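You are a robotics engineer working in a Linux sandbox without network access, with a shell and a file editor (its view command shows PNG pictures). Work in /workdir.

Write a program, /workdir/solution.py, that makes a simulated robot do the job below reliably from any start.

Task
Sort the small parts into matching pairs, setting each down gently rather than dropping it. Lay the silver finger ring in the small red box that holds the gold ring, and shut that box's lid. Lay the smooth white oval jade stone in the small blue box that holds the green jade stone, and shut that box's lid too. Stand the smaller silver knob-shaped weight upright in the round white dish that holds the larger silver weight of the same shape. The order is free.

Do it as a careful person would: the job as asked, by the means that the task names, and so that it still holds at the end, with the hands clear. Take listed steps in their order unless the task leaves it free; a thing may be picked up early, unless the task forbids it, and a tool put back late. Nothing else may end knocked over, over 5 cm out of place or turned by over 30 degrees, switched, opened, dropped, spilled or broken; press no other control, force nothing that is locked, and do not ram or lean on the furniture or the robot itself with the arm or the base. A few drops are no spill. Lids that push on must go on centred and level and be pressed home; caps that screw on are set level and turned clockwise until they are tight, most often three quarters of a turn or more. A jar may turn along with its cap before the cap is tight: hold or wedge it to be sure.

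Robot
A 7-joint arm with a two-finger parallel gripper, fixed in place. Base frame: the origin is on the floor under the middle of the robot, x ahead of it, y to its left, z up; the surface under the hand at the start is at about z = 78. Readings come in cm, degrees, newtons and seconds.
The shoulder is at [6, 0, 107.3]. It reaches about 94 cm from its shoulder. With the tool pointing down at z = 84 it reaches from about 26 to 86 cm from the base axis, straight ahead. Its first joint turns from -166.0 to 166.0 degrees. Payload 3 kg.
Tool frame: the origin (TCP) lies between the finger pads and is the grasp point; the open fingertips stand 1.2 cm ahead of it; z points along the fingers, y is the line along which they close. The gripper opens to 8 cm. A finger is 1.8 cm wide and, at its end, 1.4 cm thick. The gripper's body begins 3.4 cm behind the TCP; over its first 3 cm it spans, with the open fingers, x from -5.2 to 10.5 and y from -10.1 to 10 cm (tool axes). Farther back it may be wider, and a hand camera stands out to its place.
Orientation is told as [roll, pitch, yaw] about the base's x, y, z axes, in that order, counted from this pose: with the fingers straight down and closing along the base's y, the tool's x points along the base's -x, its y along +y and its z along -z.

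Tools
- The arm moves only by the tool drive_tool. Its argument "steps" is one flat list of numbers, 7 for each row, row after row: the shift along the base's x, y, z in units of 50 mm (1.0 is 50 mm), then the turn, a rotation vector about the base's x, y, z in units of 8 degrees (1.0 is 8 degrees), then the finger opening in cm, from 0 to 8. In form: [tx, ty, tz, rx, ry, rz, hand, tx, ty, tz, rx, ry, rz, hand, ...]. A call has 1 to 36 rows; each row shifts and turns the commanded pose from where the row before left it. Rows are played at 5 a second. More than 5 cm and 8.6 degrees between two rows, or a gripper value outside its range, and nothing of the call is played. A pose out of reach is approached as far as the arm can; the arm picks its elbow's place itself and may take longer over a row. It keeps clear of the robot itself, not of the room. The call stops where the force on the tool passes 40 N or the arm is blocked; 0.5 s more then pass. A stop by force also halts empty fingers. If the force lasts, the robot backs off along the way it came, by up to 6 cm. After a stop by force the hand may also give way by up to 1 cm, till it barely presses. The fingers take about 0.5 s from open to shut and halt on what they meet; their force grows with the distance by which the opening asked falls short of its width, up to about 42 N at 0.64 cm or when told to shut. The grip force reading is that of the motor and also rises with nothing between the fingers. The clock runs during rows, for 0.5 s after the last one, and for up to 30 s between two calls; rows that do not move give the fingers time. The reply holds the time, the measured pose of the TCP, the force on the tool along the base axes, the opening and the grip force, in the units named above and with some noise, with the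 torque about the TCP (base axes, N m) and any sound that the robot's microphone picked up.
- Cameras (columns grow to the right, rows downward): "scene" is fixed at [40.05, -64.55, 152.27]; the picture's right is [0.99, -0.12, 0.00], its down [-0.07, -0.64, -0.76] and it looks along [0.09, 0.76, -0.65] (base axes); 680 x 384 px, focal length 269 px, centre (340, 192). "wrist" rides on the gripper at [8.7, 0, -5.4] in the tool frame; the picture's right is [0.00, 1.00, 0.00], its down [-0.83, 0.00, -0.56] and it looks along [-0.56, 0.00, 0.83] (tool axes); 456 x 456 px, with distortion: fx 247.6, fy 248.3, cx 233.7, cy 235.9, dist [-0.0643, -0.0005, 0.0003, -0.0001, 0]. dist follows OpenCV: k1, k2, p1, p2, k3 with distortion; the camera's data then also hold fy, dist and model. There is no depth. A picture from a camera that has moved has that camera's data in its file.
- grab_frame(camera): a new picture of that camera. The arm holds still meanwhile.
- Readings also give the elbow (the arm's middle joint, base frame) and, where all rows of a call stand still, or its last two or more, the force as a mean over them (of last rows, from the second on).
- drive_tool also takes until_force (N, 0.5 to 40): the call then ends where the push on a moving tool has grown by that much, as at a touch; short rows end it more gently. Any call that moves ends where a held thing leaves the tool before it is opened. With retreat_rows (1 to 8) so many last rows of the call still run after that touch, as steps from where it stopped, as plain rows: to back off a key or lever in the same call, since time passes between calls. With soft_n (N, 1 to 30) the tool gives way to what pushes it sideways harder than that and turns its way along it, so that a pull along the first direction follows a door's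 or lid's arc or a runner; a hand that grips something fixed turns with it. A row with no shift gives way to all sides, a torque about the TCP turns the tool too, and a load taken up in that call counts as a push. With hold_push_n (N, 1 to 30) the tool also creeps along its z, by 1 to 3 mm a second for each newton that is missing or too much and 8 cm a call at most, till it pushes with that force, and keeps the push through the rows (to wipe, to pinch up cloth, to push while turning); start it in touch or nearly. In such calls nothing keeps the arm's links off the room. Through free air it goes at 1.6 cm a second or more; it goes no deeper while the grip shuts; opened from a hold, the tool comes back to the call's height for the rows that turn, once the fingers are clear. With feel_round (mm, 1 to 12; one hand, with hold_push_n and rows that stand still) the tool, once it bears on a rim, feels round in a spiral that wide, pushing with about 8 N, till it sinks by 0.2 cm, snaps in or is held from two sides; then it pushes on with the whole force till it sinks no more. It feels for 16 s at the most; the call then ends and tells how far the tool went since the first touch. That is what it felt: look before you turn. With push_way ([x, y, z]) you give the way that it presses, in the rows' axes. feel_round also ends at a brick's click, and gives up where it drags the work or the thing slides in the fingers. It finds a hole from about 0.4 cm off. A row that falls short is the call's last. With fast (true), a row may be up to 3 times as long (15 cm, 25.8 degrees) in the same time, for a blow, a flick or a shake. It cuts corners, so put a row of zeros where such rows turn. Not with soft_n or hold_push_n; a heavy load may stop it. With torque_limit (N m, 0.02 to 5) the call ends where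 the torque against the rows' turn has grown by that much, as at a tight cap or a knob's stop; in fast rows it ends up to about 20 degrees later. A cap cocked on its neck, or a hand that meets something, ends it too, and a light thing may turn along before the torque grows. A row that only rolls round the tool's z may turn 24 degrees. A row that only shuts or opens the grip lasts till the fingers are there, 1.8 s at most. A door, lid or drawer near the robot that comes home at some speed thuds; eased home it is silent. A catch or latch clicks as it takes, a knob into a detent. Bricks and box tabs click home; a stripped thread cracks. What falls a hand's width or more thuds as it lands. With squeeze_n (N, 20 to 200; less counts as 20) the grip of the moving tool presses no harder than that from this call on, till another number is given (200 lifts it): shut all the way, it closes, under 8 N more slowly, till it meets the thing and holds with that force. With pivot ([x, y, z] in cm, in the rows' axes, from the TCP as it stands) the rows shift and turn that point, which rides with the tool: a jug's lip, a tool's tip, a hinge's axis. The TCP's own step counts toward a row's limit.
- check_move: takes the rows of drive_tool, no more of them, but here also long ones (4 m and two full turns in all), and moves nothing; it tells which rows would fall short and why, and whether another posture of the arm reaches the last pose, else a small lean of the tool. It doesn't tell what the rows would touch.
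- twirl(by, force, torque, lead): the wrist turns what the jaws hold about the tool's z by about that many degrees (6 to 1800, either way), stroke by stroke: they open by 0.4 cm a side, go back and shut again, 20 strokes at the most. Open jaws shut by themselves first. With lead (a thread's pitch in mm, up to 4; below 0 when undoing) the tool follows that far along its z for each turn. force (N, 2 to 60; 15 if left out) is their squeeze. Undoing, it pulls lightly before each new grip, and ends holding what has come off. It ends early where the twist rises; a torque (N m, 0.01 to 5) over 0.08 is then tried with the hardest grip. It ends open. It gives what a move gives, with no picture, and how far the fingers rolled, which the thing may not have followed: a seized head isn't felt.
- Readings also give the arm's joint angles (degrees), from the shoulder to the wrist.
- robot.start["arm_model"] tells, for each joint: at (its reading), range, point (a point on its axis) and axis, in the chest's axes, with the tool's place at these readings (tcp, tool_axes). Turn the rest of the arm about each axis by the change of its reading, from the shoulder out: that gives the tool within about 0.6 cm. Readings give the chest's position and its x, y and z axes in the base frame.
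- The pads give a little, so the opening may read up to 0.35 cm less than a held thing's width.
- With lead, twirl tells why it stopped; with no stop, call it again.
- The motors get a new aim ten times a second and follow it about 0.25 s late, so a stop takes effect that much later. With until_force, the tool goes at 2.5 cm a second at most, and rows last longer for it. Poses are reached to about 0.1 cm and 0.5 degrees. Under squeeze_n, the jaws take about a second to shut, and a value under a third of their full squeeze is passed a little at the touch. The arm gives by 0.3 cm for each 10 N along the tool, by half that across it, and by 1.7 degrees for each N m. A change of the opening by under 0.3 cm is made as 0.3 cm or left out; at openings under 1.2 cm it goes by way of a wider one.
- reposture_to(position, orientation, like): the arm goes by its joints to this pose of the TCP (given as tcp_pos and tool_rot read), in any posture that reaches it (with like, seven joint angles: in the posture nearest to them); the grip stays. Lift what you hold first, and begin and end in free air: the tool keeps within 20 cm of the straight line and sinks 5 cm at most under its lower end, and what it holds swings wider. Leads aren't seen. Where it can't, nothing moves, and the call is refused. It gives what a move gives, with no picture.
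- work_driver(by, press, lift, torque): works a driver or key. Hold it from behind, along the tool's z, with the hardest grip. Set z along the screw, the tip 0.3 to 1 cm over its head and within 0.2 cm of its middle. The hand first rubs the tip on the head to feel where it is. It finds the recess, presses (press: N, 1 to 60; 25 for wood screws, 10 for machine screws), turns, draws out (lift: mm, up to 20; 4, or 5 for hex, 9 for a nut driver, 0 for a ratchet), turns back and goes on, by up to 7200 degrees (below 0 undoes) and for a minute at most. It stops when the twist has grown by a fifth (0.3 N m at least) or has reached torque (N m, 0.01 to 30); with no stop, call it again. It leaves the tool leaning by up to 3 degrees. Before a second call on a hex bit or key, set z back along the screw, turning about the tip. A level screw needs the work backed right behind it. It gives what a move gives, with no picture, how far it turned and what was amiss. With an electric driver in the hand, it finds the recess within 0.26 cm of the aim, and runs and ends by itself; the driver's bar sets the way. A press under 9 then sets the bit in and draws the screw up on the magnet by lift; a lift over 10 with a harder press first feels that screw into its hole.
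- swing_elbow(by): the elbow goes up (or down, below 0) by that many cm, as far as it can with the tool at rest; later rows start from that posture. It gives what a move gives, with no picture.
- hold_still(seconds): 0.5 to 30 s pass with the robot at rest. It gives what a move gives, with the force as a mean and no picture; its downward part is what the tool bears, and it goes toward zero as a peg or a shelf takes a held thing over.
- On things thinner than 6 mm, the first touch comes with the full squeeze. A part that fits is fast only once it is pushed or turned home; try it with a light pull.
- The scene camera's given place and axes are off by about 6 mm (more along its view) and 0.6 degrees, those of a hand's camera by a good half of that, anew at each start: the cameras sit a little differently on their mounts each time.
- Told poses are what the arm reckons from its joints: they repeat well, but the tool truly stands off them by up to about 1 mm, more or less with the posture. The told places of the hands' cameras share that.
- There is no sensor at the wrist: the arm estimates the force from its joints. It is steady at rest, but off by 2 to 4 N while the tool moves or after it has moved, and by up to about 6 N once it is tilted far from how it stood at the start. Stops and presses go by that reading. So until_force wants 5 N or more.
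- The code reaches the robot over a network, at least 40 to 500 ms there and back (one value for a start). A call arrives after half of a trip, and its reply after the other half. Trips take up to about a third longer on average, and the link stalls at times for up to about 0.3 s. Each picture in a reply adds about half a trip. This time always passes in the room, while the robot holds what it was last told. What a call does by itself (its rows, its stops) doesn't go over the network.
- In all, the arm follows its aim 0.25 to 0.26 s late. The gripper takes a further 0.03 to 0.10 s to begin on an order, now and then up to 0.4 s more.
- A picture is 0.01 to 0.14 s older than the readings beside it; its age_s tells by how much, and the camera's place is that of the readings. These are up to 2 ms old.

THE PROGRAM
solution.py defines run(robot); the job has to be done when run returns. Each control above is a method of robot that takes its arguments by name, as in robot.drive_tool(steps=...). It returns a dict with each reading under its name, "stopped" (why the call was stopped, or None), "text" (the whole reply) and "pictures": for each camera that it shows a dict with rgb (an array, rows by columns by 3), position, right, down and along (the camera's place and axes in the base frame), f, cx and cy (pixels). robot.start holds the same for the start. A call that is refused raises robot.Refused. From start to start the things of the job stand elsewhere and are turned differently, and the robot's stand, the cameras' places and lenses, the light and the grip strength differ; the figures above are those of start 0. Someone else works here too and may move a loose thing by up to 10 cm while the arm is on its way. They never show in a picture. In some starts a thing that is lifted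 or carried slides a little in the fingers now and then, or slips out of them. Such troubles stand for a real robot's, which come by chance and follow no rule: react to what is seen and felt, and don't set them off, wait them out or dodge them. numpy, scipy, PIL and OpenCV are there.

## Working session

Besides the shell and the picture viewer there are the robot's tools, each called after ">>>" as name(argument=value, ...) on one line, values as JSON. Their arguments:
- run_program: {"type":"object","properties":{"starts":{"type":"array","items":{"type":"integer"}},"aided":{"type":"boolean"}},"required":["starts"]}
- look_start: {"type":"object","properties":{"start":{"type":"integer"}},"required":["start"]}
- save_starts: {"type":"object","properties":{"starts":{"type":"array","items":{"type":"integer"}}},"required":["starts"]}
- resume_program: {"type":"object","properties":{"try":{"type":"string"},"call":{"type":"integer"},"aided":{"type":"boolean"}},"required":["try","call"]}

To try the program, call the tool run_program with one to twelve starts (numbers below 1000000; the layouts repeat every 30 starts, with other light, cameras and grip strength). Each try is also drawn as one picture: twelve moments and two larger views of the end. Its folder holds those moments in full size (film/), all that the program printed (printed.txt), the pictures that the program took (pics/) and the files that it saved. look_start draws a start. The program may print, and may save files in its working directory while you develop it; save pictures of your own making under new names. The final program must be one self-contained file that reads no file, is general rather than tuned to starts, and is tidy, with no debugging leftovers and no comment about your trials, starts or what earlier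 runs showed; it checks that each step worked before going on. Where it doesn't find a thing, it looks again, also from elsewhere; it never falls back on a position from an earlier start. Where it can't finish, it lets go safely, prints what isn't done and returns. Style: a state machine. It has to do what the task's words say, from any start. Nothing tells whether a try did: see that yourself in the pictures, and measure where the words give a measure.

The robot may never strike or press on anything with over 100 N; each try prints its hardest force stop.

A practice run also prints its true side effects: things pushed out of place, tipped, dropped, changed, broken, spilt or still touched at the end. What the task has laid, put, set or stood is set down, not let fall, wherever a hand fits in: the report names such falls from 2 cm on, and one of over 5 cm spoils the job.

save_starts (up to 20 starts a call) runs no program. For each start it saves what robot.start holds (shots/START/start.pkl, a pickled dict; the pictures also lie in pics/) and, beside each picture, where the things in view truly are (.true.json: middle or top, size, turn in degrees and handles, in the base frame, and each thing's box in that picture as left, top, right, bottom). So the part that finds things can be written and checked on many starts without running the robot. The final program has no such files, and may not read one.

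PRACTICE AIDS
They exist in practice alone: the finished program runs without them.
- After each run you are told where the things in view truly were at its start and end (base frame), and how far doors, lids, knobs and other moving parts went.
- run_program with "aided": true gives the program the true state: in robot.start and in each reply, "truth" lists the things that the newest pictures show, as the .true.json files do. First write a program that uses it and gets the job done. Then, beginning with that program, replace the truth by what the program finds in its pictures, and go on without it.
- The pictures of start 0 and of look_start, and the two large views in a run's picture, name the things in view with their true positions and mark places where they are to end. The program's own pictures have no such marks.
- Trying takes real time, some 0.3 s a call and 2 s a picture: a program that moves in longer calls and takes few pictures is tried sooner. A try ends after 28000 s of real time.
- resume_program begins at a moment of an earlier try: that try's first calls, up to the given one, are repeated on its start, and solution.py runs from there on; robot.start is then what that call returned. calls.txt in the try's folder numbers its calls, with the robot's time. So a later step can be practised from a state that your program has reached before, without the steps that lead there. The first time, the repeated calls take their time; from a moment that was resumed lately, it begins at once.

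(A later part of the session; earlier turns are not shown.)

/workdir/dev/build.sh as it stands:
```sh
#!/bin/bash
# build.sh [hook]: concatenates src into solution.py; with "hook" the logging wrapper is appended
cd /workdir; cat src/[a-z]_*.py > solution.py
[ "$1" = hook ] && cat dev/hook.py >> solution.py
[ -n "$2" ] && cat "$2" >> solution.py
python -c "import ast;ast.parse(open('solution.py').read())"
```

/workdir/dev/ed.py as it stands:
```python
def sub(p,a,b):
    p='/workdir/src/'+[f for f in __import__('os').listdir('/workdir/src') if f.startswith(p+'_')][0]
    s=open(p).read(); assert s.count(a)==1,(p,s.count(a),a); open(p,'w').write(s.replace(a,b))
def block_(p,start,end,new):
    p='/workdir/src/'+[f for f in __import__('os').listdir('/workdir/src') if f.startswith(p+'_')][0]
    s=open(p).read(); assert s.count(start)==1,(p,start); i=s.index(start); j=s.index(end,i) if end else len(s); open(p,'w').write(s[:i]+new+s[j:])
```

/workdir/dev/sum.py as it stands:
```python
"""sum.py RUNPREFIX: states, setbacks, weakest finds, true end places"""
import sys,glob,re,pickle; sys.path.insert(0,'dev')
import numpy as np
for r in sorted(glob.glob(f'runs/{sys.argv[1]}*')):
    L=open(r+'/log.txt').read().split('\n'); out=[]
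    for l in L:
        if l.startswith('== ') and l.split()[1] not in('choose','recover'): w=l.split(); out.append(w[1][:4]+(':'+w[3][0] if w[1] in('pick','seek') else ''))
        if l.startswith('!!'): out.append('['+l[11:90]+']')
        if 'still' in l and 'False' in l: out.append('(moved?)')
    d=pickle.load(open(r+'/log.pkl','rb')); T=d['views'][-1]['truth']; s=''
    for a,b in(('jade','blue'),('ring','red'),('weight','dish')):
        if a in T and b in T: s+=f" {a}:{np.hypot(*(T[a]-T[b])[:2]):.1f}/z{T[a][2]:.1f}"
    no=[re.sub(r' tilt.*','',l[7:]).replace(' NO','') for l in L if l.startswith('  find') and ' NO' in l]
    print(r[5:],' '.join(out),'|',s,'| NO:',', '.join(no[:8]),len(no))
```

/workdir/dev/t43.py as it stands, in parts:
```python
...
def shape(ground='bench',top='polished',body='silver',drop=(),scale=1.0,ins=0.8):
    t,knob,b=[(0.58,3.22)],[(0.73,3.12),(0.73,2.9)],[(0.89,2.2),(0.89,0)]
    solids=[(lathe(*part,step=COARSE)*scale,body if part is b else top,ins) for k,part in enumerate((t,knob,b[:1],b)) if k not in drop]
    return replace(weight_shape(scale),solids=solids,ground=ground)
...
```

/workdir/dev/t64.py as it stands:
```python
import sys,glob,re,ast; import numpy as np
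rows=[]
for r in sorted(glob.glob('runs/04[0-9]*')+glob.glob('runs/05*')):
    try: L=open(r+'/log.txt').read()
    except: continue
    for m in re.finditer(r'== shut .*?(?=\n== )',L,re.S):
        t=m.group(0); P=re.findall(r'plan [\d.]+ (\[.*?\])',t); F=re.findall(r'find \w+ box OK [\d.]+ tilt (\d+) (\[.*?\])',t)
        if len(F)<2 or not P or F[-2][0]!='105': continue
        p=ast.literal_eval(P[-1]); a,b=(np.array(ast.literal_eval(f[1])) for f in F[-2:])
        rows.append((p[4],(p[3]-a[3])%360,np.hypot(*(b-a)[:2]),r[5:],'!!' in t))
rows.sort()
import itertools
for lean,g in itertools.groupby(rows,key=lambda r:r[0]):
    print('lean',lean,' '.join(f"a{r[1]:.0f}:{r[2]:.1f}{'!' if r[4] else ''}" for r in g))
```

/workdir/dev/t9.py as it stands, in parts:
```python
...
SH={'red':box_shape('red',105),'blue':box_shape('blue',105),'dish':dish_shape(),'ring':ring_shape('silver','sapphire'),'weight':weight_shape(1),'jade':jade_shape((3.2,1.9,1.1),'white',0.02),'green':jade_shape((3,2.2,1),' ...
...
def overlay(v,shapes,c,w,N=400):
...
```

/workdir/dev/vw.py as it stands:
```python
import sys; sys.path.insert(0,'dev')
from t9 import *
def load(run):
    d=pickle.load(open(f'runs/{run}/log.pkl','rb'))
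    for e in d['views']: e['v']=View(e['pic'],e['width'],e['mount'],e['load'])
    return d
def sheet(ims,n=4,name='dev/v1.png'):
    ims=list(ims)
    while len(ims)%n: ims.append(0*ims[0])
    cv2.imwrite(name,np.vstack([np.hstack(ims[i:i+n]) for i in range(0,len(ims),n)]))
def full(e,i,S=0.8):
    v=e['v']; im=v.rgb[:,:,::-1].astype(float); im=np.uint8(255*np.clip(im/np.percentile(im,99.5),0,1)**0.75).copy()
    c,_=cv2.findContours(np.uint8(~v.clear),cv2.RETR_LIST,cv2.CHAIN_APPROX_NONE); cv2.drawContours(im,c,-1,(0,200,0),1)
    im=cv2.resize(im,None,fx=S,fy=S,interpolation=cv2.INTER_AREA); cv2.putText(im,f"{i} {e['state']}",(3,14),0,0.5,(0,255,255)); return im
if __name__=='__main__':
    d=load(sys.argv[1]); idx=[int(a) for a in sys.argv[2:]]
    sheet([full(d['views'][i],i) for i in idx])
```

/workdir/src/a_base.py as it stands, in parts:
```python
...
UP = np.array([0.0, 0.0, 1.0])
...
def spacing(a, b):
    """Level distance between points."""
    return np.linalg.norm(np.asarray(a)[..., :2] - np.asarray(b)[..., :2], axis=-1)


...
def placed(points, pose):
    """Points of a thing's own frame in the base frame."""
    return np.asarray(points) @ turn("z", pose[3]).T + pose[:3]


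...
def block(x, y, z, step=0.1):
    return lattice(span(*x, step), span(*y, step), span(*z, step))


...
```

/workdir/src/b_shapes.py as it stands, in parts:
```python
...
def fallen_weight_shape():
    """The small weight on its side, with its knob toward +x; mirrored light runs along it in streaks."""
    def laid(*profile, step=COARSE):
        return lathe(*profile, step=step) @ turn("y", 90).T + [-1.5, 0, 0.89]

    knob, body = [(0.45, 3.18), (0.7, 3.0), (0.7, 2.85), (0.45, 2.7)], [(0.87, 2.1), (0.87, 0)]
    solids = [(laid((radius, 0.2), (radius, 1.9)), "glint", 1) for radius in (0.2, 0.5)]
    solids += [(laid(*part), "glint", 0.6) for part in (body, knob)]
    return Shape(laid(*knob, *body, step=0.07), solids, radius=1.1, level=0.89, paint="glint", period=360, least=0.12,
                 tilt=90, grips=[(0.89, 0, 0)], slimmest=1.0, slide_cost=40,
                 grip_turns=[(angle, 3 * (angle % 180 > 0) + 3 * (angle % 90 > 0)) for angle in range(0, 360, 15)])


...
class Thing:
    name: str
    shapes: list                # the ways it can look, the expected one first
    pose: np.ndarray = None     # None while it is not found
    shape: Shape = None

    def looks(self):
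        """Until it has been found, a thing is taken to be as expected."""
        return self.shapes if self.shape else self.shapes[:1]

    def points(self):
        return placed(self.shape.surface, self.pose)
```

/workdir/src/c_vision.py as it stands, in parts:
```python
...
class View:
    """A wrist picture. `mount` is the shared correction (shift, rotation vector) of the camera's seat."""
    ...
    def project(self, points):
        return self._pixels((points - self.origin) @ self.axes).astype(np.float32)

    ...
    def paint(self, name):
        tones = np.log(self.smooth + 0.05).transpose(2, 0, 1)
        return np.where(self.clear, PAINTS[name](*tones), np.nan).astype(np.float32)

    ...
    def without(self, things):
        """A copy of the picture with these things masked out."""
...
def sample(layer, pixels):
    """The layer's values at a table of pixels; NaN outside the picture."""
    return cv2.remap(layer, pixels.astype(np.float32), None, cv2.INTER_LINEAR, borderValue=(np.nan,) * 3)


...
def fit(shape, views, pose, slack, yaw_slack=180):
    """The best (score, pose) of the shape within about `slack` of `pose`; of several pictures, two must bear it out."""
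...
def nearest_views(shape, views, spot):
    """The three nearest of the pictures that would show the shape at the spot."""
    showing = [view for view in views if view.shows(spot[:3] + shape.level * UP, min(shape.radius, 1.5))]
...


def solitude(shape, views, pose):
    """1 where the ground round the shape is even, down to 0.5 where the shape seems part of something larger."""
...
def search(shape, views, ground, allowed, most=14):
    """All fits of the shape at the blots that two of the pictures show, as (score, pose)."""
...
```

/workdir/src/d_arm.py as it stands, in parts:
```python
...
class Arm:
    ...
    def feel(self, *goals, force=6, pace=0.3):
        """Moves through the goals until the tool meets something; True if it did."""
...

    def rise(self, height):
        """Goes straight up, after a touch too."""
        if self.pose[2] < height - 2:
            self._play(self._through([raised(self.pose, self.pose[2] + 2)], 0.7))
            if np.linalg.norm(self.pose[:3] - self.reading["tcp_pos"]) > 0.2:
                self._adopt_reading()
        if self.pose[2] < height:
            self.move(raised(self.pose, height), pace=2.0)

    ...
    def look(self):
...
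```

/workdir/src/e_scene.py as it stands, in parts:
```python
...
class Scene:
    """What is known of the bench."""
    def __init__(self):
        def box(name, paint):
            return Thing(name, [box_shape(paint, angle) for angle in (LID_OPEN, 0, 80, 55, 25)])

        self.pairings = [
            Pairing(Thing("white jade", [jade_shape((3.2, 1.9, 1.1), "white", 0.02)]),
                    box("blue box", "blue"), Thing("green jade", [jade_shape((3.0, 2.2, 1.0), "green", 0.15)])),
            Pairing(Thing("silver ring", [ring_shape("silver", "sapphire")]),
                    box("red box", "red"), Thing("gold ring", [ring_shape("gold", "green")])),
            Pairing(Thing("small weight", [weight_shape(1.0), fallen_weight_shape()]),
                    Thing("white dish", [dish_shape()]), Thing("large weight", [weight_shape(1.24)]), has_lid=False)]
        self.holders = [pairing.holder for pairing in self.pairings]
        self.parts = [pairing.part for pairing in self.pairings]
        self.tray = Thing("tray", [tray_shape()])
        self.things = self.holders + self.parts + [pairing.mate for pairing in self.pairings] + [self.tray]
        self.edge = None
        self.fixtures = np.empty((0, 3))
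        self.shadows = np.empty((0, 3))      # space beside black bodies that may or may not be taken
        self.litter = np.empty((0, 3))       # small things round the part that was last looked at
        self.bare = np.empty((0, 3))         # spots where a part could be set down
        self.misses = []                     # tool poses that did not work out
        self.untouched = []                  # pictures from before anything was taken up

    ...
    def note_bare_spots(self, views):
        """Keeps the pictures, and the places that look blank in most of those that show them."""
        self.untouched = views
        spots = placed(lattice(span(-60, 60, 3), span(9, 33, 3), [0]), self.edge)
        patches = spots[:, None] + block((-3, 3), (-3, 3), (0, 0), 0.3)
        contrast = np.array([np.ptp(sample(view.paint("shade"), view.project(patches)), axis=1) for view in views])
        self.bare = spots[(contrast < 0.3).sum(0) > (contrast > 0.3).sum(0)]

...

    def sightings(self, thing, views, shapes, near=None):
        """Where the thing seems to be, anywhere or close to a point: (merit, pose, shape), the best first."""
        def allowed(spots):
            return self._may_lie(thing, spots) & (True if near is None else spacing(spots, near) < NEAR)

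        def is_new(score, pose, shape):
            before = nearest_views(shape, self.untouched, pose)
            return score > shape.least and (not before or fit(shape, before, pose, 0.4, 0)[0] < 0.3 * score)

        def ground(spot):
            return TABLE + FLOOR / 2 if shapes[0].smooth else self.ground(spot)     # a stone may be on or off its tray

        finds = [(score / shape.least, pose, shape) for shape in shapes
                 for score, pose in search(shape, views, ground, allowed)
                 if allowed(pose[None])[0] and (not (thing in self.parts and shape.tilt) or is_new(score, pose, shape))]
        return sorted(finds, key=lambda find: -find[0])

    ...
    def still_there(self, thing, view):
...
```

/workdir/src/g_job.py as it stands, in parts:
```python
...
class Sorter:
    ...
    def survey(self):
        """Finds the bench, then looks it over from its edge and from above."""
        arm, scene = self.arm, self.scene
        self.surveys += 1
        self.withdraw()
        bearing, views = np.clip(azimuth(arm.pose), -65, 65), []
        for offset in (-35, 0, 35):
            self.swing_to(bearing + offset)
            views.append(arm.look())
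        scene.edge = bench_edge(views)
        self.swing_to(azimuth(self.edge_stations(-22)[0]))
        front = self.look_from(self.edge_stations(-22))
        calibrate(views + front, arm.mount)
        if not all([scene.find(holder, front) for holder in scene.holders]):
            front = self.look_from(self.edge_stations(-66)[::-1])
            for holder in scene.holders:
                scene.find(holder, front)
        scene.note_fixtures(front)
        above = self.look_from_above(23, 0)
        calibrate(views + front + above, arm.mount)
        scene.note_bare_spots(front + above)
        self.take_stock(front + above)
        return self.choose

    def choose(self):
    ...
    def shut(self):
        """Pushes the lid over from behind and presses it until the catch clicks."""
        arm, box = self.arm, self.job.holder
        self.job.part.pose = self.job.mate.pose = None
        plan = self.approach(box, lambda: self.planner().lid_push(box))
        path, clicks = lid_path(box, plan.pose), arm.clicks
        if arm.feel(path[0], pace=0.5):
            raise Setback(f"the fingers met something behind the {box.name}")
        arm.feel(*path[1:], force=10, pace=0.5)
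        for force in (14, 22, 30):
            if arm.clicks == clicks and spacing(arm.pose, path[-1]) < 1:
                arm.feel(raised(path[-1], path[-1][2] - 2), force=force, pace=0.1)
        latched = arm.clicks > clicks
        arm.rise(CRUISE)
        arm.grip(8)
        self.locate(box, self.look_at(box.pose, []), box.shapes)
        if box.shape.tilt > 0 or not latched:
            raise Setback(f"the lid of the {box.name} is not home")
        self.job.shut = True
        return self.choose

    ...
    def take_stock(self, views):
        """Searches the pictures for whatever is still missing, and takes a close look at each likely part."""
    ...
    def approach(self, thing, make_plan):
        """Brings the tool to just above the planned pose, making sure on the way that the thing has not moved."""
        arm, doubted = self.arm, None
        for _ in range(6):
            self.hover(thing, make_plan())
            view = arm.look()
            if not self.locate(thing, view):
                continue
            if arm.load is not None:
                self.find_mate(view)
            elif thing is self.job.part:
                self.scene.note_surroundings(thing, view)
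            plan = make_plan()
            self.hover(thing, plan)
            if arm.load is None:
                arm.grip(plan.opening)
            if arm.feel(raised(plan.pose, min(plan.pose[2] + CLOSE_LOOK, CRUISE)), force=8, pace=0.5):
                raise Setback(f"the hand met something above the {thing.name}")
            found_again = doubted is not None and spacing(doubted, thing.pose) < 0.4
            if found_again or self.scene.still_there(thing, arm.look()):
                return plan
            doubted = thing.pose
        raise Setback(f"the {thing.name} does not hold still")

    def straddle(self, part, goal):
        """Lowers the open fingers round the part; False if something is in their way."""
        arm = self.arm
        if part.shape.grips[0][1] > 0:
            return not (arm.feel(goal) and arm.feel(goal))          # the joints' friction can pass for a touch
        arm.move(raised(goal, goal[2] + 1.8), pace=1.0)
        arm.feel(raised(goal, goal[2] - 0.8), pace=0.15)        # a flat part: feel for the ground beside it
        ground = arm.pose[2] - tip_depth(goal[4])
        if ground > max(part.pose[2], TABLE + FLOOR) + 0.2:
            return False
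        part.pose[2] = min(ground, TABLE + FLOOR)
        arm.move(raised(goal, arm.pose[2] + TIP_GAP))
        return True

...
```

```bash
cd /workdir && cat > dev/t69.py <<'E'
import sys; sys.path.insert(0,'dev')
from vw import *
from scipy.ndimage import minimum_filter
sh=fallen_weight_shape(); C=sum((pickle.load(open(f'/tmp/fall{h}.pkl','rb')) for h in (0,1)),[]); rows=[]
for run,g in itertools.groupby(C,key=lambda c:c[0]):
    E=pickle.load(open(f'runs/{run}/log.pkl','rb'))['views']; mk=functools.lru_cache(None)(lambda i:View(E[i]['pic'],E[i]['width'],E[i]['mount']))
    U=[mk(i) for i,e in enumerate(E) if e['state']=='survey' and abs(e['pose'][2]-99)<1]
    for _,p,s,pose,true in g:
        V=[mk(i) for i in p]; before=nearest_views(sh,U,pose)
        old=fit(sh,before,pose,0.4,0)[0] if before else 0
        foot=placed(block((-1.5,1.7),(-0.9,0.9),(0.5,0.5),0.2),pose)[None]
        con=[float(np.ptp(sample(v.paint('shade'),v.project(foot)))) for v in before]
        now=[float(np.ptp(sample(v.paint('shade'),v.project(foot)))) for v in V]
        T0=E[len(U)+3]['truth']; home=min([spacing(T0[k],pose) for k in('ring','weight','jade') if k in T0]+[99])
        rows.append(dict(run=run,p=p,s=s,pose=pose,true=true,old=old,con=con,now=now,sol=solitude(sh,V,pose),home=home,im=overlay(V[1],[(sh,pose)] if not true else [],pose[:3]+0.9*UP,3.5,120)))
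pickle.dump(rows,open('/tmp/fallrows.pkl','wb'))
E
python dev/t69.py; cat > dev/t70.py <<'E'
import sys; sys.path.insert(0,'dev')
from vw import *
R=pickle.load(open('/tmp/fallrows.pkl','rb')); T=[r for r in R if r['true']]; F=[r for r in R if not r['true'] and r['s']>0.12]
print(len(T),len(F)); P=[r for r in F if r['old']<0.3*r['s']]; print('false passing is_new',len(P),'true passing',sum(r['s']>0.12 and r['old']<0.3*r['s'] for r in T))
def lab(r):
    im=r['im'].copy(); cv2.putText(im,f"{r['s']:.2f} s{r['sol']:.1f} h{r['home']:.0f}",(1,11),0,0.38,(0,0,255)); cv2.putText(im,' '.join(f'{c:.1f}' for c in r['con'])+' /'+f"{min(r['now']):.1f}",(1,116),0,0.38,(255,0,0)); return im
P.sort(key=lambda r:-r['s'])
sheet([lab(r) for r in T]+[0*T[0]['im']]*(-len(T)%13)+[lab(r) for r in P[:65]],13)
E
python dev/t70.py
```

```text
31 273
false passing is_new 14 true passing 27
```

View /workdir/dev/v1.png

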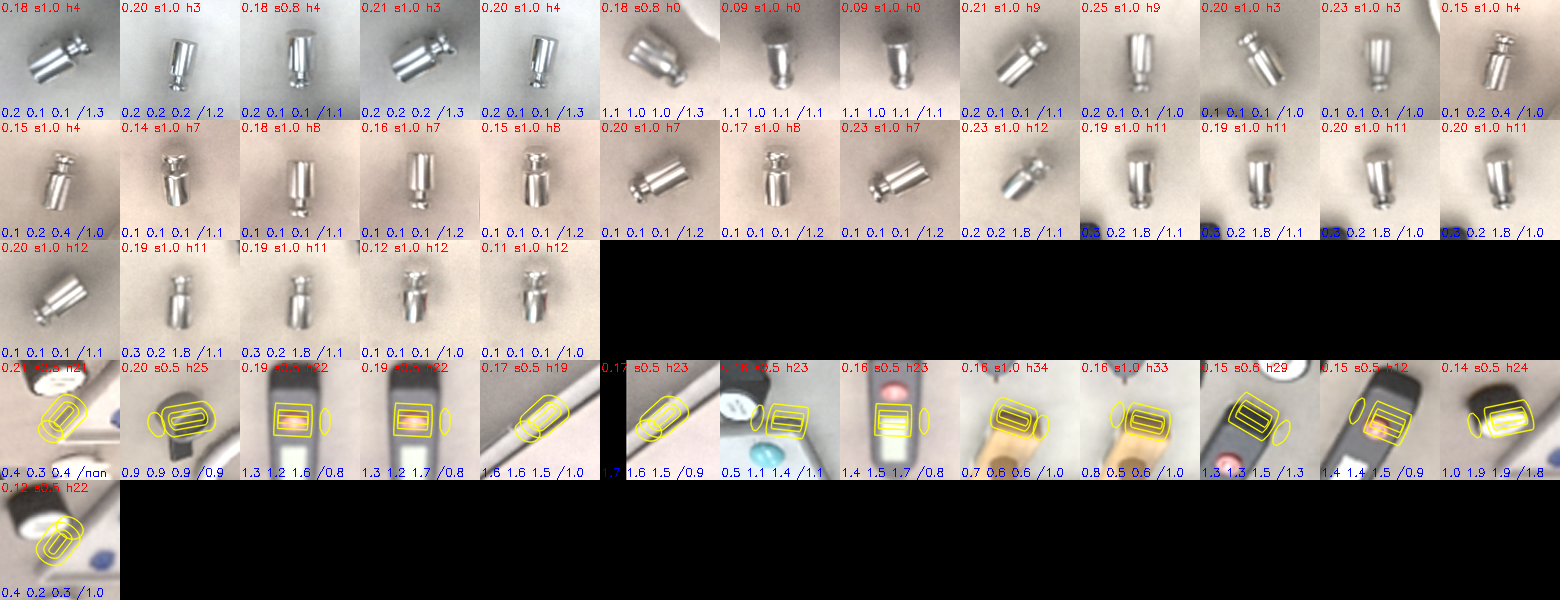

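```bash
cd /workdir && cat > dev/t70.py <<'E'
import sys; sys.path.insert(0,'dev')
from vw import *
R=pickle.load(open('/tmp/fallrows.pkl','rb')); T=[r for r in R if r['true'] and r['home']>2]; F=[r for r in R if not r['true'] and r['s']>0.12]
print('no before',sum(not r['con'] for r in F))
for nm,f in (('min',np.nanmin),('med',np.nanmedian)):
  for th in (0.25,0.3,0.35,0.45):
    ok=lambda r:(not r['con']) or f(r['con'])<th
    print(nm,th,'true',sum(map(ok,T)),len(T),'false',sum(map(ok,F)),'with old',sum(ok(r) and r['old']<0.3*r['s'] for r in F),'with sol',sum(ok(r) and r['s']*r['sol']>0.12 for r in F))
print([(r['run'],round(r['s'],2),np.round(r['con'],2),round(r['sol'],2),round(r['old'],2)) for r in F if np.nanmin(r['con'])<0.35])
print(sorted(round(float(np.nanmin(r['con'])),2) for r in T))
E
python dev/t70.py
```

```text
no before 0
min 0.25 true 28 28 false 1 with old 1 with sol 0
min 0.3 true 28 28 false 1 with old 1 with sol 0
min 0.35 true 28 28 false 3 with old 2 with sol 0
min 0.45 true 28 28 false 7 with old 2 with sol 0
med 0.25 true 22 28 false 0 with old 0 with sol 0
med 0.3 true 28 28 false 1 with old 1 with sol 0
med 0.35 true 28 28 false 1 with old 1 with sol 0
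med 0.45 true 28 28 false 3 with old 2 with sol 0
[('046_start2165', np.float64(0.12), array([0.41, 0.24, 0.28]), np.float64(0.5), np.float64(0.02)), ('031_start220', np.float64(0.13), array([0.7 , 0.65, 0.33]), np.float64(0.5), np.float64(0.13)), ('032_start245', np.float64(0.21), array([0.4 , 0.31, 0.42]), np.float64(0.5), np.float64(0.04))]
[0.06, 0.06, 0.06, 0.07, 0.07, 0.08, 0.08, 0.08, 0.08, 0.09, 0.1, 0.1, 0.1, 0.11, 0.11, 0.11, 0.13, 0.15, 0.15, 0.16, 0.18, 0.18, 0.22, 0.22, 0.22, 0.22, 0.23, 0.23]
```

```bash
cd /workdir && python - <<'E'
exec(open('dev/ed.py').read())
sub('e','''        def is_new(score, pose, shape):
            before = nearest_views(shape, self.untouched, pose)
            return score > shape.least and (not before or fit(shape, before, pose, 0.4, 0)[0] < 0.3 * score)

''','')
sub('e',"(not (thing in self.parts and shape.tilt) or is_new(score, pose, shape))]","(not (thing in self.parts and shape.tilt) or self._is_new(shape, pose))]")
sub('e','''    def sightings(self''','''    def _is_new(self, shape, pose):
        """Whether the bench was blank there at first; by its looks alone, a fallen weight is like many things."""
        patch = placed(shape.surface[None] * [0.9, 0.9, 0.3], pose)
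        before = nearest_views(shape, self.untouched, pose)
        return not before or not all(np.ptp(sample(view.paint("shade"), view.project(patch))) > 0.3 for view in before)

    def sightings(self''')
sub('e','''        self.untouched = views
''','''        self.untouched = [view.without(self.parts) for view in views]
''')
sub('e',"# pictures from before anything was taken up","# pictures of the bench as it was at first, without the parts")
sub('g','''        scene.note_bare_spots(front + above)
        self.take_stock(front + above)
''','''        self.take_stock(front + above)
        scene.note_bare_spots(front + above)
''')
sub('b','''    shape: Shape = None

    def looks(self):
        """Until it has been found, a thing is taken to be as expected."""
        return self.shapes if self.shape else self.shapes[:1]
''','''    shape: Shape = None
    handled: bool = False

    def looks(self):
        """Until the hand has been at it, a thing is taken to be as expected."""
        return self.shapes if self.handled else self.shapes[:1]
''')
sub('b',"tilt=90, grips=[(0.89, 0, 0)], slimmest=1.0,","tilt=90, grips=[(0.89, 0, 0)], slimmest=1.5,")
sub('g','''            if found_again or self.scene.still_there(thing, arm.look()):
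                return plan
''','''            if found_again or self.scene.still_there(thing, arm.look()):
                thing.handled = True
                return plan
''')
sub('d','''    def rise(self, height):''','''    def descend(self, goal, pace=0.3):
        """False if something is in the way; the joints' friction can pass for a touch, so it is tried twice."""
        return not (self.feel(goal, pace=pace) and self.feel(goal))

    def rise(self, height):''')
sub('g',"            return not (arm.feel(goal) and arm.feel(goal))          # the joints' friction can pass for a touch\n","            return arm.descend(goal)\n")
sub('g',"        if arm.feel(path[0], pace=0.5):\n","        if not arm.descend(path[0], pace=0.5):\n")
E
cat > dev/t71.py <<'E'
import sys; sys.path.insert(0,'dev')
from vw import *
sh=fallen_weight_shape(); C=sum((pickle.load(open(f'/tmp/fall{h}.pkl','rb')) for h in (0,1)),[]); n=np.zeros((2,2),int); S=Scene()
for run,g in itertools.groupby(C,key=lambda c:c[0]):
    E=pickle.load(open(f'runs/{run}/log.pkl','rb'))['views']; mk=lambda i:View(E[i]['pic'],E[i]['width'],E[i]['mount'])
    U=[mk(i) for i,e in enumerate(E) if e['state']=='survey' and abs(e['pose'][2]-99)<1]; T0=[e for e in E if e['state']=='survey'][-1]['truth']
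    for t,k in zip(S.parts,('jade','ring','weight')): t.pose,t.shape=T0.get(k),t.shapes[0]
    S.untouched=[v.without(S.parts) for v in U]
    for _,p,s,pose,true in g:
        if s>0.12:
            ok=S._is_new(sh,pose); n[int(true),int(ok)]+=1
            if ok!=true: print(run,p,round(s,2),pose.round(1),true,min((round(float(spacing(T0[k],pose)),1),k) for k in T0))
print(n)
E=pickle.load(open('runs/048_start2474/log.pkl','rb'))['views']; V=[View(E[i]['pic'],8,E[i]['mount']) for i in (45,46,47,48)]; tp=E[47]['truth']['weight']
for k in (2,3,4): print(k,sorted([(round(s/0.135,2),round(float(spacing(p,tp)),1)) for s,p in search(SH['weight'],V[:k],lambda s:78,lambda s:spacing(s,E[43]['pose'])<16)])[-2:])
E
python dev/t71.py
```

```text
037_start1100 (31, 32) 0.12 [ 83.3  46.3  78.  118.1] False (11.8, 'jade')
037_start367 (17, 18) 0.14 [32.9 88.8 78.   0.9] False (14.5, 'jade')
045_start2103 (18, 19) 0.18 [ 89.  -32.4  78.   90.9] False (14.5, 'jade')
046_start2165 (21, 22) 0.12 [ 47.   73.4  78.  -84.4] False (13.0, 'tray')
047_start2411 (21, 23) 0.12 [ 25.4  41.9  78.  -90.9] False (1.0, 'ring')
047_start2428 (31, 32) 0.13 [38.6 87.  78.  -3.8] False (13.5, 'jade')
047_start2428 (31, 32) 0.15 [44.6 83.2 78.  91.9] False (11.2, 'tray')
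030_start135 (40, 42) 0.16 [  26.4   72.7   78.  -179.1] False (6.4, 'tray')
032_start245 (21, 22) 0.21 [46.8 76.2 78.  90. ] False (13.1, 'tray')
037_start1062 (19, 20) 0.13 [68.3 39.6 78.  96.6] False (0.1, 'jade')
046_start2196 (21, 22) 0.15 [ 62.   72.3  78.  -39.4] False (11.6, 'weight')
047_start2420 (33, 34) 0.16 [86.9 35.8 78.  92.8] False (11.0, 'tray')
047_start2420 (33, 34) 0.13 [ 84.1  21.2  78.  123.8] False (9.6, 'weight')
047_start2420 (22, 23) 0.14 [ 84.3  21.1  78.  135. ] False (9.7, 'weight')
047_start2420 (22, 23) 0.14 [ 84.3  21.1  78.  135. ] False (9.7, 'weight')
[[258  15]
 [  0  27]]
2 [(np.float64(1.55), 0.2), (np.float64(1.55), 0.2)]
3 [(np.float64(1.53), 0.2), (np.float64(1.54), 0.2)]
4 [(np.float64(1.48), 0.2), (np.float64(1.54), 0.2)]
```

```bash
cd /workdir && python - <<'E'
exec(open('dev/ed.py').read())
block_('e','        patch = placed(shape.surface[None] * [0.9','\n\n    def sightings','''        patch = placed(block((-1.5, 1.7), (-0.9, 0.9), (0.5, 0.5), 0.2), pose)[None]
        before = [sample(view.paint("shade"), view.project(patch)) for view in nearest_views(shape, self.untouched, pose)]
        return not before or any(np.nanmax(shade) - np.nanmin(shade) < 0.3 for shade in before)''')
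E
sed -i '/^E=pickle.load(open(.runs\/048_start2474/,$d' dev/t71.py; python dev/t71.py
```

```text
046_start2165 (21, 22) 0.12 [ 47.   73.4  78.  -84.4] False (13.0, 'tray')
047_start2411 (21, 23) 0.12 [ 25.4  41.9  78.  -90.9] False (1.0, 'ring')
037_start1062 (19, 20) 0.13 [68.3 39.6 78.  96.6] False (0.1, 'jade')
[[270   3]
 [  0  27]]
```

```bash
cd /workdir && python - <<'E'
exec(open('dev/ed.py').read())
block_('e','        patch = placed(block((-1.5, 1.7)','\n\n    def sightings','''        patch = placed(block((-1.5, 1.7), (-0.9, 0.9), (0.5, 0.5), 0.2), pose)[None]
        before = nearest_views(shape, self.untouched, pose)
        shades = [sample(view.paint("shade"), view.project(patch)) for view in before]
        return not before or any(np.nanmax(shade) - np.nanmin(shade) < 0.3 for shade in shades)''')
E
awk 'length>120{print FILENAME": "FNR}' src/*.py; dev/build.sh hook; cp -r src dev/src_051
```

```text
(no output)
```

>>> run_program(starts=[2474,2490,2491,2492,2493,2494], aided=true)

```text
start 2474: the program ran to its end; ended at 513 s after 213 calls; force stops 0; side effects: none; picture: runs/051_start2474/film.png
truly, at the start (base frame, cm): ring middle [58.5, -15.2, 78.4], turned 35.0 degrees; stone box middle [49.8, 1.1, 79.3], turned -63.0 degrees; red box lid middle [54.5, 3.5, 84.5], turned to 105.0 degrees (shut 0.0, open 105.0); jade stone middle [71.3, -20.4, 78.9], turned 58.0 degrees; stone box middle [49.0, -37.0, 79.3], turned -90.0 degrees; blue box lid middle [54.3, -37.0, 84.5], turned to 105.0 degrees (shut 0.0, open 105.0); test weight middle [57.2, -46.0, 79.6], turned -81.0 degrees; gel dish top [49.0, -55.0, 78.4], turned -90.0 degrees; ring middle [49.1, 2.1, 78.8], turned -63.0 degrees; jade stone middle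 [49.0, -36.0, 78.9], turned -90.0 degrees; zoom knob middle [60.9, 14.9, 111.9], turned to 0.0 degrees (shut 0.0, open 180.0); microscope lamp switch middle [54.4, 12.8, 81.5], turned to -12.0 degrees (shut -12.0, open 12.0); amethyst stone middle [65.9, -26.5, 79.1], turned -83.0 degrees; focus knob middle [58.5, 19.8, 97.7], turned to -0.8 degrees (shut -90.0, open 180.0); test ticket middle [68.5, -12.0, 78.0], turned -87.0 degrees; ruby stone middle [65.6, -31.4, 79.0], turned -36.0 degrees
truly, at the end (base frame, cm): stone box middle [49.8, 1.0, 79.3], turned -63.0 degrees; red box lid middle [49.3, 0.8, 81.4], turned to -0.0 degrees (shut 0.0, open 105.0); stone box middle [49.0, -37.3, 79.3], turned -89.0 degrees; blue box lid middle [48.5, -37.3, 81.4], turned to -0.0 degrees (shut 0.0, open 105.0); test weight middle [49.2, -56.5, 80.0], turned -2.0 degrees; gel dish top [49.0, -55.0, 78.4], turned -90.0 degrees; test weight middle [49.0, -53.5, 80.4], turned -90.0 degrees; desiccant dish middle [49.0, -55.0, 80.0], turned -90.0 degrees; diamond tester power button middle [65.5, -53.0, 80.1], slid to -0.0 (shut 0.0, open 0.2); reference mirror middle [65.0, -45.0, 79.0], turned -90.0 degrees; diamond tester middle [65.5, -58.1, 79.0], turned -90.0 degrees; turquoise stone middle [66.1, -38.0, 78.8], turned 11.0 degrees; loupe middle [72.3, -53.1, 78.8], turned -78.0 degrees; ruby stone middle [65.6, -31.4, 79.0], turned -36.0 degrees; sapphire stone middle [71.3, -37.5, 78.9], turned -161.0 degrees; quartz stone middle [70.7, -32.4, 79.0], turned 152.0 degrees
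truly, parts that move: red box lid turns from 0 (shut) to 105 (open) degrees: 105 at the start, -0 to 105 on the way, -0 at the end; blue box lid turns from 0 (shut) to 105 (open) degrees: 105 at the start, -0 to 105 on the way, -0 at the end; zoom knob turns from 0 (shut) to 180 (open) degrees: 0 at the start, 0 to 0 on the way, 0 at the end; microscope lamp switch turns from -12 (shut) to 12 (open) degrees: -12 at the start, -12 to -12 on the way, -12 at the end; focus knob turns from -90 (shut) to 180 (open) degrees: -0.8 at the start, -0.8 to -0.8 on the way, -0.8 at the end; microscope head slides from -6 (shut) to 12 (open) mm: -0 at the start, -0 to -0 on the way, -0 at the end; right gas strut turns from -40 (shut) to 25 (open) degrees: -0 at the start, -0 to -0 on the way, -0 at the end; cabinet plus button slides from 0 (shut) to 2 (open) mm: -0 at the start, -0 to -0 on the way, -0 at the end

start 2490: the program ran to its end; ended at 546 s after 192 calls; force stops 0; side effects: none; picture: runs/051_start2490/film.png
truly, at the start (base frame, cm): ring middle [35.4, 52.1, 78.4], turned -166.0 degrees; stone box middle [20.8, 65.8, 79.3], turned 60.0 degrees; red box lid middle [16.2, 68.5, 84.5], turned to 105.0 degrees (shut 0.0, open 105.0); jade stone middle [30.4, 81.3, 78.9], turned 148.0 degrees; stone box middle [47.0, 59.0, 79.3], turned 0.0 degrees; blue box lid middle [47.0, 64.3, 84.5], turned to 105.0 degrees (shut 0.0, open 105.0); test weight middle [57.8, 61.2, 79.6], turned -152.0 degrees; gel dish top [65.0, 59.0, 78.4], turned 0.0 degrees; focus knob middle [-9.8, 68.5, 97.7], turned to -0.8 degrees (shut -90.0, open 180.0); microscope lamp switch middle [-2.8, 64.4, 81.5], turned to -12.0 degrees (shut -12.0, open 12.0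); microscope head middle [-11.1, 75.2, 112.2], slid to -0.0 (shut -0.6, open 1.2); ring middle [20.4, 64.7, 78.8], turned 60.0 degrees; gem microscope middle [-8.7, 80.5, 91.1], turned 0.0 degrees
truly, at the end (base frame, cm): stone box middle [20.8, 65.9, 79.3], turned 60.0 degrees; red box lid middle [21.2, 65.6, 81.4], turned to -0.0 degrees (shut 0.0, open 105.0); stone box middle [47.0, 59.1, 79.3], turned 0.0 degrees; blue box lid middle [47.0, 58.6, 81.4], turned to -0.0 degrees (shut 0.0, open 105.0); test weight middle [65.8, 59.9, 80.0], turned -118.0 degrees; gel dish top [65.0, 59.0, 78.4], turned 0.0 degrees; test weight middle [63.5, 59.0, 80.4], turned 0.0 degrees; desiccant dish middle [65.0, 59.0, 80.0], turned 0.0 degrees; diamond tester power button middle [63.0, 75.5, 80.1], slid to -0.0 (shut 0.0, open 0.2); reference mirror middle [55.0, 75.0, 79.0], turned 0.0 degrees; diamond tester middle [68.1, 75.5, 79.0], turned 0.0 degrees; turquoise stone middle [48.1, 76.2, 78.8], turned 101.0 degrees; loupe middle [63.1, 82.3, 78.8], turned 12.0 degrees; ruby stone middle [41.5, 75.7, 79.0], turned 54.0 degrees; sapphire stone middle [47.6, 81.4, 78.9], turned -71.0 degrees; rubber stamp middle [82.5, 76.0, 81.9], turned -17.0 degrees
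truly, parts that move: red box lid turns from 0 (shut) to 105 (open) degrees: 105 at the start, -0 to 105 on the way, -0 at the end; blue box lid turns from 0 (shut) to 105 (open) degrees: 105 at the start, -0 to 105 on the way, -0 at the end; focus knob turns from -90 (shut) to 180 (open) degrees: -0.8 at the start, -0.8 to -0.8 on the way, -0.8 at the end; microscope lamp switch turns from -12 (shut) to 12 (open) degrees: -12 at the start, -12 to -12 on the way, -12 at the end; microscope head slides from -6 (shut) to 12 (open) mm: -0 at the start, -0 to -0 on the way, -0 at the end; cabinet plus button slides from 0 (shut) to 2 (open) mm: -0 at the start, -0 to -0 on the way, -0 at the end; cabinet minus button slides from 0 (shut) to 2 (open) mm: -0 at the start, -0 to -0 on the way, -0 at the end; cabinet drying button slides from 0 (shut) to 2 (open) mm: -0 at the start, -0 to -0 on the way, -0 at the end

start 2491: the program ran to its end; ended at 514 s after 189 calls; force stops 0; side effects: none; picture: runs/051_start2491/film.png
truly, at the start (base frame, cm): ring middle [37.1, 44.2, 78.4], turned 150.0 degrees; stone box middle [2.0, 52.6, 79.3], turned -139.0 degrees; red box lid middle [5.5, 48.6, 84.5], turned to 105.0 degrees (shut 0.0, open 105.0); jade stone middle [20.4, 76.3, 78.9], turned 148.0 degrees; stone box middle [37.0, 54.0, 79.3], turned 0.0 degrees; blue box lid middle [37.0, 59.3, 84.5], turned to 105.0 degrees (shut 0.0, open 105.0); test weight middle [27.9, 42.5, 79.6], turned -53.0 degrees; gel dish top [55.0, 54.0, 78.4], turned 0.0 degrees; focus knob middle [-19.8, 63.5, 97.7], turned to -0.8 degrees (shut -90.0, open 180.0); zoom knob middle [-14.9, 65.9, 111.9], turned to 0.0 degrees (shut 0.0, open 180.0); ring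 middle [2.8, 53.6, 78.8], turned -139.0 degrees; microscope lamp switch middle [-12.8, 59.4, 81.5], turned to -12.0 degrees (shut -12.0, open 12.0); microscope head middle [-21.1, 70.2, 112.2], slid to -0.0 (shut -0.6, open 1.2); gem microscope middle [-18.7, 75.5, 91.1], turned 0.0 degrees
truly, at the end (base frame, cm): stone box middle [2.0, 52.6, 79.3], turned -139.0 degrees; red box lid middle [1.7, 53.0, 81.4], turned to -0.0 degrees (shut 0.0, open 105.0); stone box middle [37.0, 54.1, 79.3], turned 0.0 degrees; blue box lid middle [37.0, 53.6, 81.4], turned to 0.0 degrees (shut 0.0, open 105.0); test weight middle [56.2, 54.1, 80.0], turned -120.0 degrees; gel dish top [55.0, 54.0, 78.4], turned 0.0 degrees; test weight middle [53.5, 54.0, 80.4], turned 0.0 degrees; desiccant dish middle [55.0, 54.0, 80.0], turned 0.0 degrees; diamond tester power button middle [53.0, 70.5, 80.1], slid to -0.0 (shut 0.0, open 0.2); reference mirror middle [45.0, 70.0, 79.0], turned 0.0 degrees; diamond tester middle [58.1, 70.5, 79.0], turned 0.0 degrees; turquoise stone middle [38.0, 71.1, 78.8], turned 101.0 degrees; loupe middle [53.1, 77.3, 78.8], turned 12.0 degrees; ruby stone middle [31.4, 70.6, 79.0], turned 54.0 degrees; sapphire stone middle [37.5, 76.3, 78.9], turned -71.0 degrees; quartz stone middle [32.4, 75.7, 79.0], turned -118.0 degrees
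truly, parts that move: red box lid turns from 0 (shut) to 105 (open) degrees: 105 at the start, -0 to 105 on the way, -0 at the end; blue box lid turns from 0 (shut) to 105 (open) degrees: 105 at the start, 0 to 105 on the way, 0 at the end; focus knob turns from -90 (shut) to 180 (open) degrees: -0.8 at the start, -0.8 to -0.8 on the way, -0.8 at the end; zoom knob turns from 0 (shut) to 180 (open) degrees: 0 at the start, 0 to 0 on the way, 0 at the end; microscope lamp switch turns from -12 (shut) to 12 (open) degrees: -12 at the start, -12 to -12 on the way, -12 at the end; microscope head slides from -6 (shut) to 12 (open) mm: -0 at the start, -0 to -0 on the way, -0 at the end; diamond tester power button slides from 0 (shut) to 2 (open) mm: -0 at the start, -0 to -0 on the way, -0 at the end

start 2492: the program ran to its end; ended at 466 s after 195 calls; force stops 0; side effects: none; picture: runs/051_start2492/film.png
truly, at the start (base frame, cm): ring middle [12.1, 36.6, 78.4], turned -103.0 degrees; stone box middle [29.1, 56.0, 79.3], turned 159.0 degrees; red box lid middle [27.2, 51.0, 84.5], turned to 105.0 degrees (shut 0.0, open 105.0); jade stone middle [25.4, 71.3, 78.9], turned 148.0 degrees; stone box middle [42.0, 49.0, 79.3], turned 0.0 degrees; blue box lid middle [42.0, 54.3, 84.5], turned to 105.0 degrees (shut 0.0, open 105.0); test weight middle [27.0, 43.0, 79.6], turned -90.0 degrees; gel dish top [60.0, 49.0, 78.4], turned 0.0 degrees; jade stone middle [41.0, 49.0, 78.9], turned 0.0 degrees; ring middle [30.3, 55.8, 78.8], turned 159.0 degrees; amethyst stone middle [31.5, 65.9, 79.1], turned 7.0 degrees; ruby stone middle [36.4, 65.6, 79.0], turned 54.0 degrees; sorting tray middle [34.0, 68.5, 78.6], turned 0.0 degrees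; turquoise stone middle [43.0, 66.2, 78.8], turned 101.0 degrees; test weight middle [58.5, 49.0, 80.4], turned 0.0 degrees; citrine stone middle [30.7, 70.8, 79.0], turned -165.0 degrees
truly, at the end (base frame, cm): stone box middle [29.1, 56.2, 79.3], turned 158.0 degrees; red box lid middle [29.3, 56.7, 81.4], turned to -0.0 degrees (shut 0.0, open 105.0); stone box middle [42.2, 49.1, 79.3], turned 0.0 degrees; blue box lid middle [42.2, 48.6, 81.4], turned to 0.0 degrees (shut 0.0, open 105.0); test weight middle [61.3, 49.1, 80.0], turned -26.0 degrees; gel dish top [60.0, 49.0, 78.4], turned 0.0 degrees; test weight middle [58.5, 49.0, 80.4], turned 0.0 degrees; desiccant dish middle [60.0, 49.0, 80.0], turned 0.0 degrees; diamond tester power button middle [58.0, 65.5, 80.1], slid to -0.0 (shut 0.0, open 0.2); reference mirror middle [50.0, 65.0, 79.0], turned 0.0 degrees; diamond tester middle [63.1, 65.5, 79.0], turned 0.0 degrees; turquoise stone middle [43.0, 66.1, 78.8], turned 101.0 degrees; loupe middle [58.1, 72.3, 78.8], turned 12.0 degrees; ruby stone middle [36.4, 65.6, 79.0], turned 54.0 degrees; sapphire stone middle [42.5, 71.3, 78.9], turned -71.0 degrees; rubber stamp middle [77.5, 66.0, 81.9], turned -17.0 degrees
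truly, parts that move: red box lid turns from 0 (shut) to 105 (open) degrees: 105 at the start, -0 to 105 on the way, -0 at the end; blue box lid turns from 0 (shut) to 105 (open) degrees: 105 at the start, 0 to 105 on the way, 0 at the end; zoom knob turns from 0 (shut) to 180 (open) degrees: 0 at the start, 0 to 0 on the way, 0 at the end; focus knob turns from -90 (shut) to 180 (open) degrees: -0.8 at the start, -0.8 to -0.8 on the way, -0.8 at the end; microscope head slides from -6 (shut) to 12 (open) mm: -0 at the start, -0 to -0 on the way, -0 at the end; microscope lamp switch turns from -12 (shut) to 12 (open) degrees: -12 at the start, -12 to -12 on the way, -12 at the end; cabinet plus button slides from 0 (shut) to 2 (open) mm: -0 at the start, -0 to -0 on the way, -0 at the end; cabinet drying button slides from 0 (shut) to 2 (open) mm: -0 at the start, -0 to -0 on the way, -0 at the end

start 2493: the program ran to its end; ended at 593 s after 234 calls; force stops 0; side effects: none; picture: runs/051_start2493/film.png
truly, at the start (base frame, cm): ring middle [60.8, -13.7, 78.4], turned -149.0 degrees; stone box middle [46.4, -3.4, 79.3], turned 4.0 degrees; red box lid middle [46.0, 1.9, 84.5], turned to 105.0 degrees (shut 0.0, open 105.0); jade stone middle [76.3, -25.4, 78.9], turned 58.0 degrees; stone box middle [54.0, -42.0, 79.3], turned -90.0 degrees; blue box lid middle [59.3, -42.0, 84.5], turned to 105.0 degrees (shut 0.0, open 105.0); test weight middle [57.1, -34.5, 79.6], turned 158.0 degrees; gel dish top [54.0, -60.0, 78.4], turned -90.0 degrees; ring middle [45.2, -3.7, 78.8], turned 4.0 degrees; focus knob middle [63.5, 14.8, 97.7], turned to -0.8 degrees (shut -90.0, open 180.0); microscope head middle [70.2, 16.1, 112.2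], slid to -0.0 (shut -0.6, open 1.2); microscope lamp switch middle [59.4, 7.8, 81.5], turned to -12.0 degrees (shut -12.0, open 12.0); test ticket middle [73.5, -17.0, 78.0], turned -87.0 degrees; jade stone middle [54.0, -41.0, 78.9], turned -90.0 degrees; amethyst stone middle [70.9, -31.5, 79.1], turned -83.0 degrees; ruby stone middle [70.6, -36.4, 79.0], turned -36.0 degrees
truly, at the end (base frame, cm): stone box middle [46.5, -3.4, 79.3], turned 4.0 degrees; red box lid middle [46.5, -3.9, 81.4], turned to -0.0 degrees (shut 0.0, open 105.0); stone box middle [54.1, -42.1, 79.3], turned -90.0 degrees; blue box lid middle [53.6, -42.1, 81.4], turned to -0.0 degrees (shut 0.0, open 105.0); test weight middle [53.4, -61.2, 80.0], turned 177.0 degrees; gel dish top [54.0, -60.0, 78.4], turned -90.0 degrees; test weight middle [54.0, -58.5, 80.4], turned -90.0 degrees; desiccant dish middle [54.0, -60.0, 80.0], turned -90.0 degrees; diamond tester power button middle [70.5, -58.0, 80.1], slid to -0.0 (shut 0.0, open 0.2); reference mirror middle [70.0, -50.0, 79.0], turned -90.0 degrees; diamond tester middle [70.5, -63.1, 79.0], turned -90.0 degrees; turquoise stone middle [71.2, -43.0, 78.8], turned 11.0 degrees; loupe middle [77.3, -58.1, 78.8], turned -78.0 degrees; ruby stone middle [70.7, -36.4, 79.0], turned -36.0 degrees; sapphire stone middle [76.3, -42.5, 78.9], turned -161.0 degrees; rubber stamp middle [71.0, -77.5, 81.9], turned -107.0 degrees
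truly, parts that move: red box lid turns from 0 (shut) to 105 (open) degrees: 105 at the start, -0 to 105 on the way, -0 at the end; blue box lid turns from 0 (shut) to 105 (open) degrees: 105 at the start, -0 to 105 on the way, -0 at the end; focus knob turns from -90 (shut) to 180 (open) degrees: -0.8 at the start, -0.8 to -0.8 on the way, -0.8 at the end; microscope head slides from -6 (shut) to 12 (open) mm: -0 at the start, -0 to -0 on the way, -0 at the end; microscope lamp switch turns from -12 (shut) to 12 (open) degrees: -12 at the start, -12 to -12 on the way, -12 at the end; cabinet plus button slides from 0 (shut) to 2 (open) mm: -0 at the start, -0 to -0 on the way, -0 at the end; cabinet minus button slides from 0 (shut) to 2 (open) mm: -0 at the start, -0 to -0 on the way, -0 at the end; cabinet drying button slides from 0 (shut) to 2 (open) mm: -0 at the start, -0 to -0 on the way, -0 at the end
pick: stopped in row 4: the held thing left the tool; the commanded pose is now the measured one

start 2494: the program ran to its end; ended at 527 s after 198 calls; force stops 0; side effects: none; picture: runs/051_start2494/film.png
truly, at the start (base frame, cm): ring middle [49.3, 53.3, 78.4], turned -63.0 degrees; stone box middle [8.6, 50.8, 79.3], turned -27.0 degrees; red box lid middle [11.1, 55.5, 84.5], turned to 105.0 degrees (shut 0.0, open 105.0); jade stone middle [25.4, 81.3, 78.9], turned 148.0 degrees; stone box middle [42.0, 59.0, 79.3], turned 0.0 degrees; blue box lid middle [42.0, 64.3, 84.5], turned to 105.0 degrees (shut 0.0, open 105.0); test weight middle [33.2, 67.5, 79.6], turned 154.0 degrees; gel dish top [60.0, 59.0, 78.4], turned 0.0 degrees; ring middle [7.4, 51.2, 78.8], turned -27.0 degrees; focus knob middle [-14.8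, 68.5, 97.7], turned to -0.8 degrees (shut -90.0, open 180.0); microscope lamp switch middle [-7.8, 64.4, 81.5], turned to -12.0 degrees (shut -12.0, open 12.0); microscope head middle [-16.1, 75.2, 112.2], slid to -0.0 (shut -0.6, open 1.2); gem microscope middle [-13.7, 80.5, 91.1], turned 0.0 degrees; test ticket middle [17.0, 78.5, 78.0], turned 3.0 degrees
truly, at the end (base frame, cm): stone box middle [8.7, 50.8, 79.3], turned -28.0 degrees; red box lid middle [8.4, 50.4, 81.4], turned to -0.0 degrees (shut 0.0, open 105.0); stone box middle [42.0, 59.1, 79.3], turned 0.0 degrees; blue box lid middle [42.0, 58.6, 81.4], turned to -0.0 degrees (shut 0.0, open 105.0); test weight middle [61.0, 58.5, 80.0], turned 89.0 degrees; gel dish top [60.0, 59.0, 78.4], turned 0.0 degrees; test weight middle [58.5, 59.0, 80.4], turned 0.0 degrees; desiccant dish middle [60.0, 59.0, 80.0], turned 0.0 degrees; diamond tester middle [63.1, 75.5, 79.0], turned 0.0 degrees; reference mirror middle [50.0, 75.0, 79.0], turned 0.0 degrees; rubber stamp middle [77.5, 76.0, 81.9], turned -17.0 degrees; loupe middle [58.1, 82.3, 78.8], turned 12.0 degrees; jade bangle middle [62.5, 88.0, 78.6], turned 0.0 degrees; ink pad middle [90.0, 76.8, 78.8], turned -90.0 degrees; jade bangle middle [53.0, 90.2, 78.6], turned 0.0 degrees; sorting tray middle [34.0, 78.5, 78.6], turned 0.0 degrees
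truly, parts that move: red box lid turns from 0 (shut) to 105 (open) degrees: 105 at the start, -0 to 105 on the way, -0 at the end; blue box lid turns from 0 (shut) to 105 (open) degrees: 105 at the start, -0 to 105 on the way, -0 at the end; focus knob turns from -90 (shut) to 180 (open) degrees: -0.8 at the start, -0.8 to -0.8 on the way, -0.8 at the end; microscope lamp switch turns from -12 (shut) to 12 (open) degrees: -12 at the start, -12 to -12 on the way, -12 at the end; microscope head slides from -6 (shut) to 12 (open) mm: -0 at the start, -0 to -0 on the way, -0 at the end; cabinet plus button slides from 0 (shut) to 2 (open) mm: -0 at the start, -0 to -0 on the way, -0 at the end; cabinet minus button slides from 0 (shut) to 2 (open) mm: -0 at the start, -0 to -0 on the way, -0 at the end; cabinet drying button slides from 0 (shut) to 2 (open) mm: -0 at the start, -0 to -0 on the way, -0 at the end
```

```bash
cd /workdir && python dev/sum.py 051; grep -c "leant\|thud" runs/051*/log.txt | tr '\n' ' '; python dev/t64.py | cut -c1-60,200-900 | tail -8
```

```text
051_start2474 surv reac (moved?) pick:r plac veri shut reac slid reac pick:j plac veri shut reac pick:w plac veri fini |  jade:1.9/z78.4 ring:1.4/z78.1 weight:1.5/z78.4 | NO:  0
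051_start2490 surv reac pick:r plac veri shut reac slid reac pick:j plac veri shut reac pick:w plac veri fini |  jade:1.0/z78.2 ring:1.9/z78.3 weight:1.2/z78.4 | NO: large weight 0.15 1
051_start2491 surv reac slid reac pick:j plac veri shut reac pick:r plac veri shut reac pick:w plac veri fini |  jade:1.6/z78.4 ring:1.5/z78.3 weight:1.2/z78.4 | NO:  0
051_start2492 surv reac slid reac pick:j plac veri shut reac pick:r plac veri shut reac (moved?) pick:w plac veri fini |  jade:1.6/z78.4 ring:1.6/z78.3 weight:1.3/z78.4 | NO: small weight 0.01 1
051_start2493 surv reac (moved?) pick:r plac veri shut reac slid reac pick:j [pick stopped in row 4: the held thing left the tool; the commanded pose is now ] reac pick:j plac veri shut reac pick:w plac veri fini |  jade:1.2/z78.2 ring:1.9/z78.3 weight:1.3/z78.4 | NO: silver ring 0.01 1
051_start2494 surv reac slid reac pick:j plac veri shut reac pick:r plac veri shut reac pick:w plac veri fini |  jade:1.7/z78.4 ring:1.4/z78.1 weight:1.1/z78.4 | NO: gold ring 0.12 1
runs/051_start2474/log.txt:0 runs/051_start2490/log.txt:0 runs/051_start2491/log.txt:0 runs/051_start2492/log.txt:0 runs/051_start2493/log.txt:0 runs/051_start2494/log.txt:0 lean -30.0 a0:0.2
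lean 0.0 a75:0.0 a75:0.1 a75:0.1 a75:0.1 a75:0.1 a75:0.1 a751 a90:0.1 a90:0.1 a90:0.1 a90:0.1 a90:0.1 a90:0.1 a90:0.1 a90:0.1 a90:0.1 a90:0.1 a90:0.1 a90:0.1 a90:0.1 a90:0.2 a105:0.1 a105:0.1 a105:0.1 a105:0.1 a105:0.1 a105:0.1 a105:0.1 a105:0.2 a105:0.1
lean 10.0 a60:0.1 a60:0.1 a90:0.1 a120:0.0
lean 20.0 a135:0.2 a135:2.2
lean 30.0 a165:0.1 a165:0.2 a165:0.2 a165:2.3! a165:2.5
```

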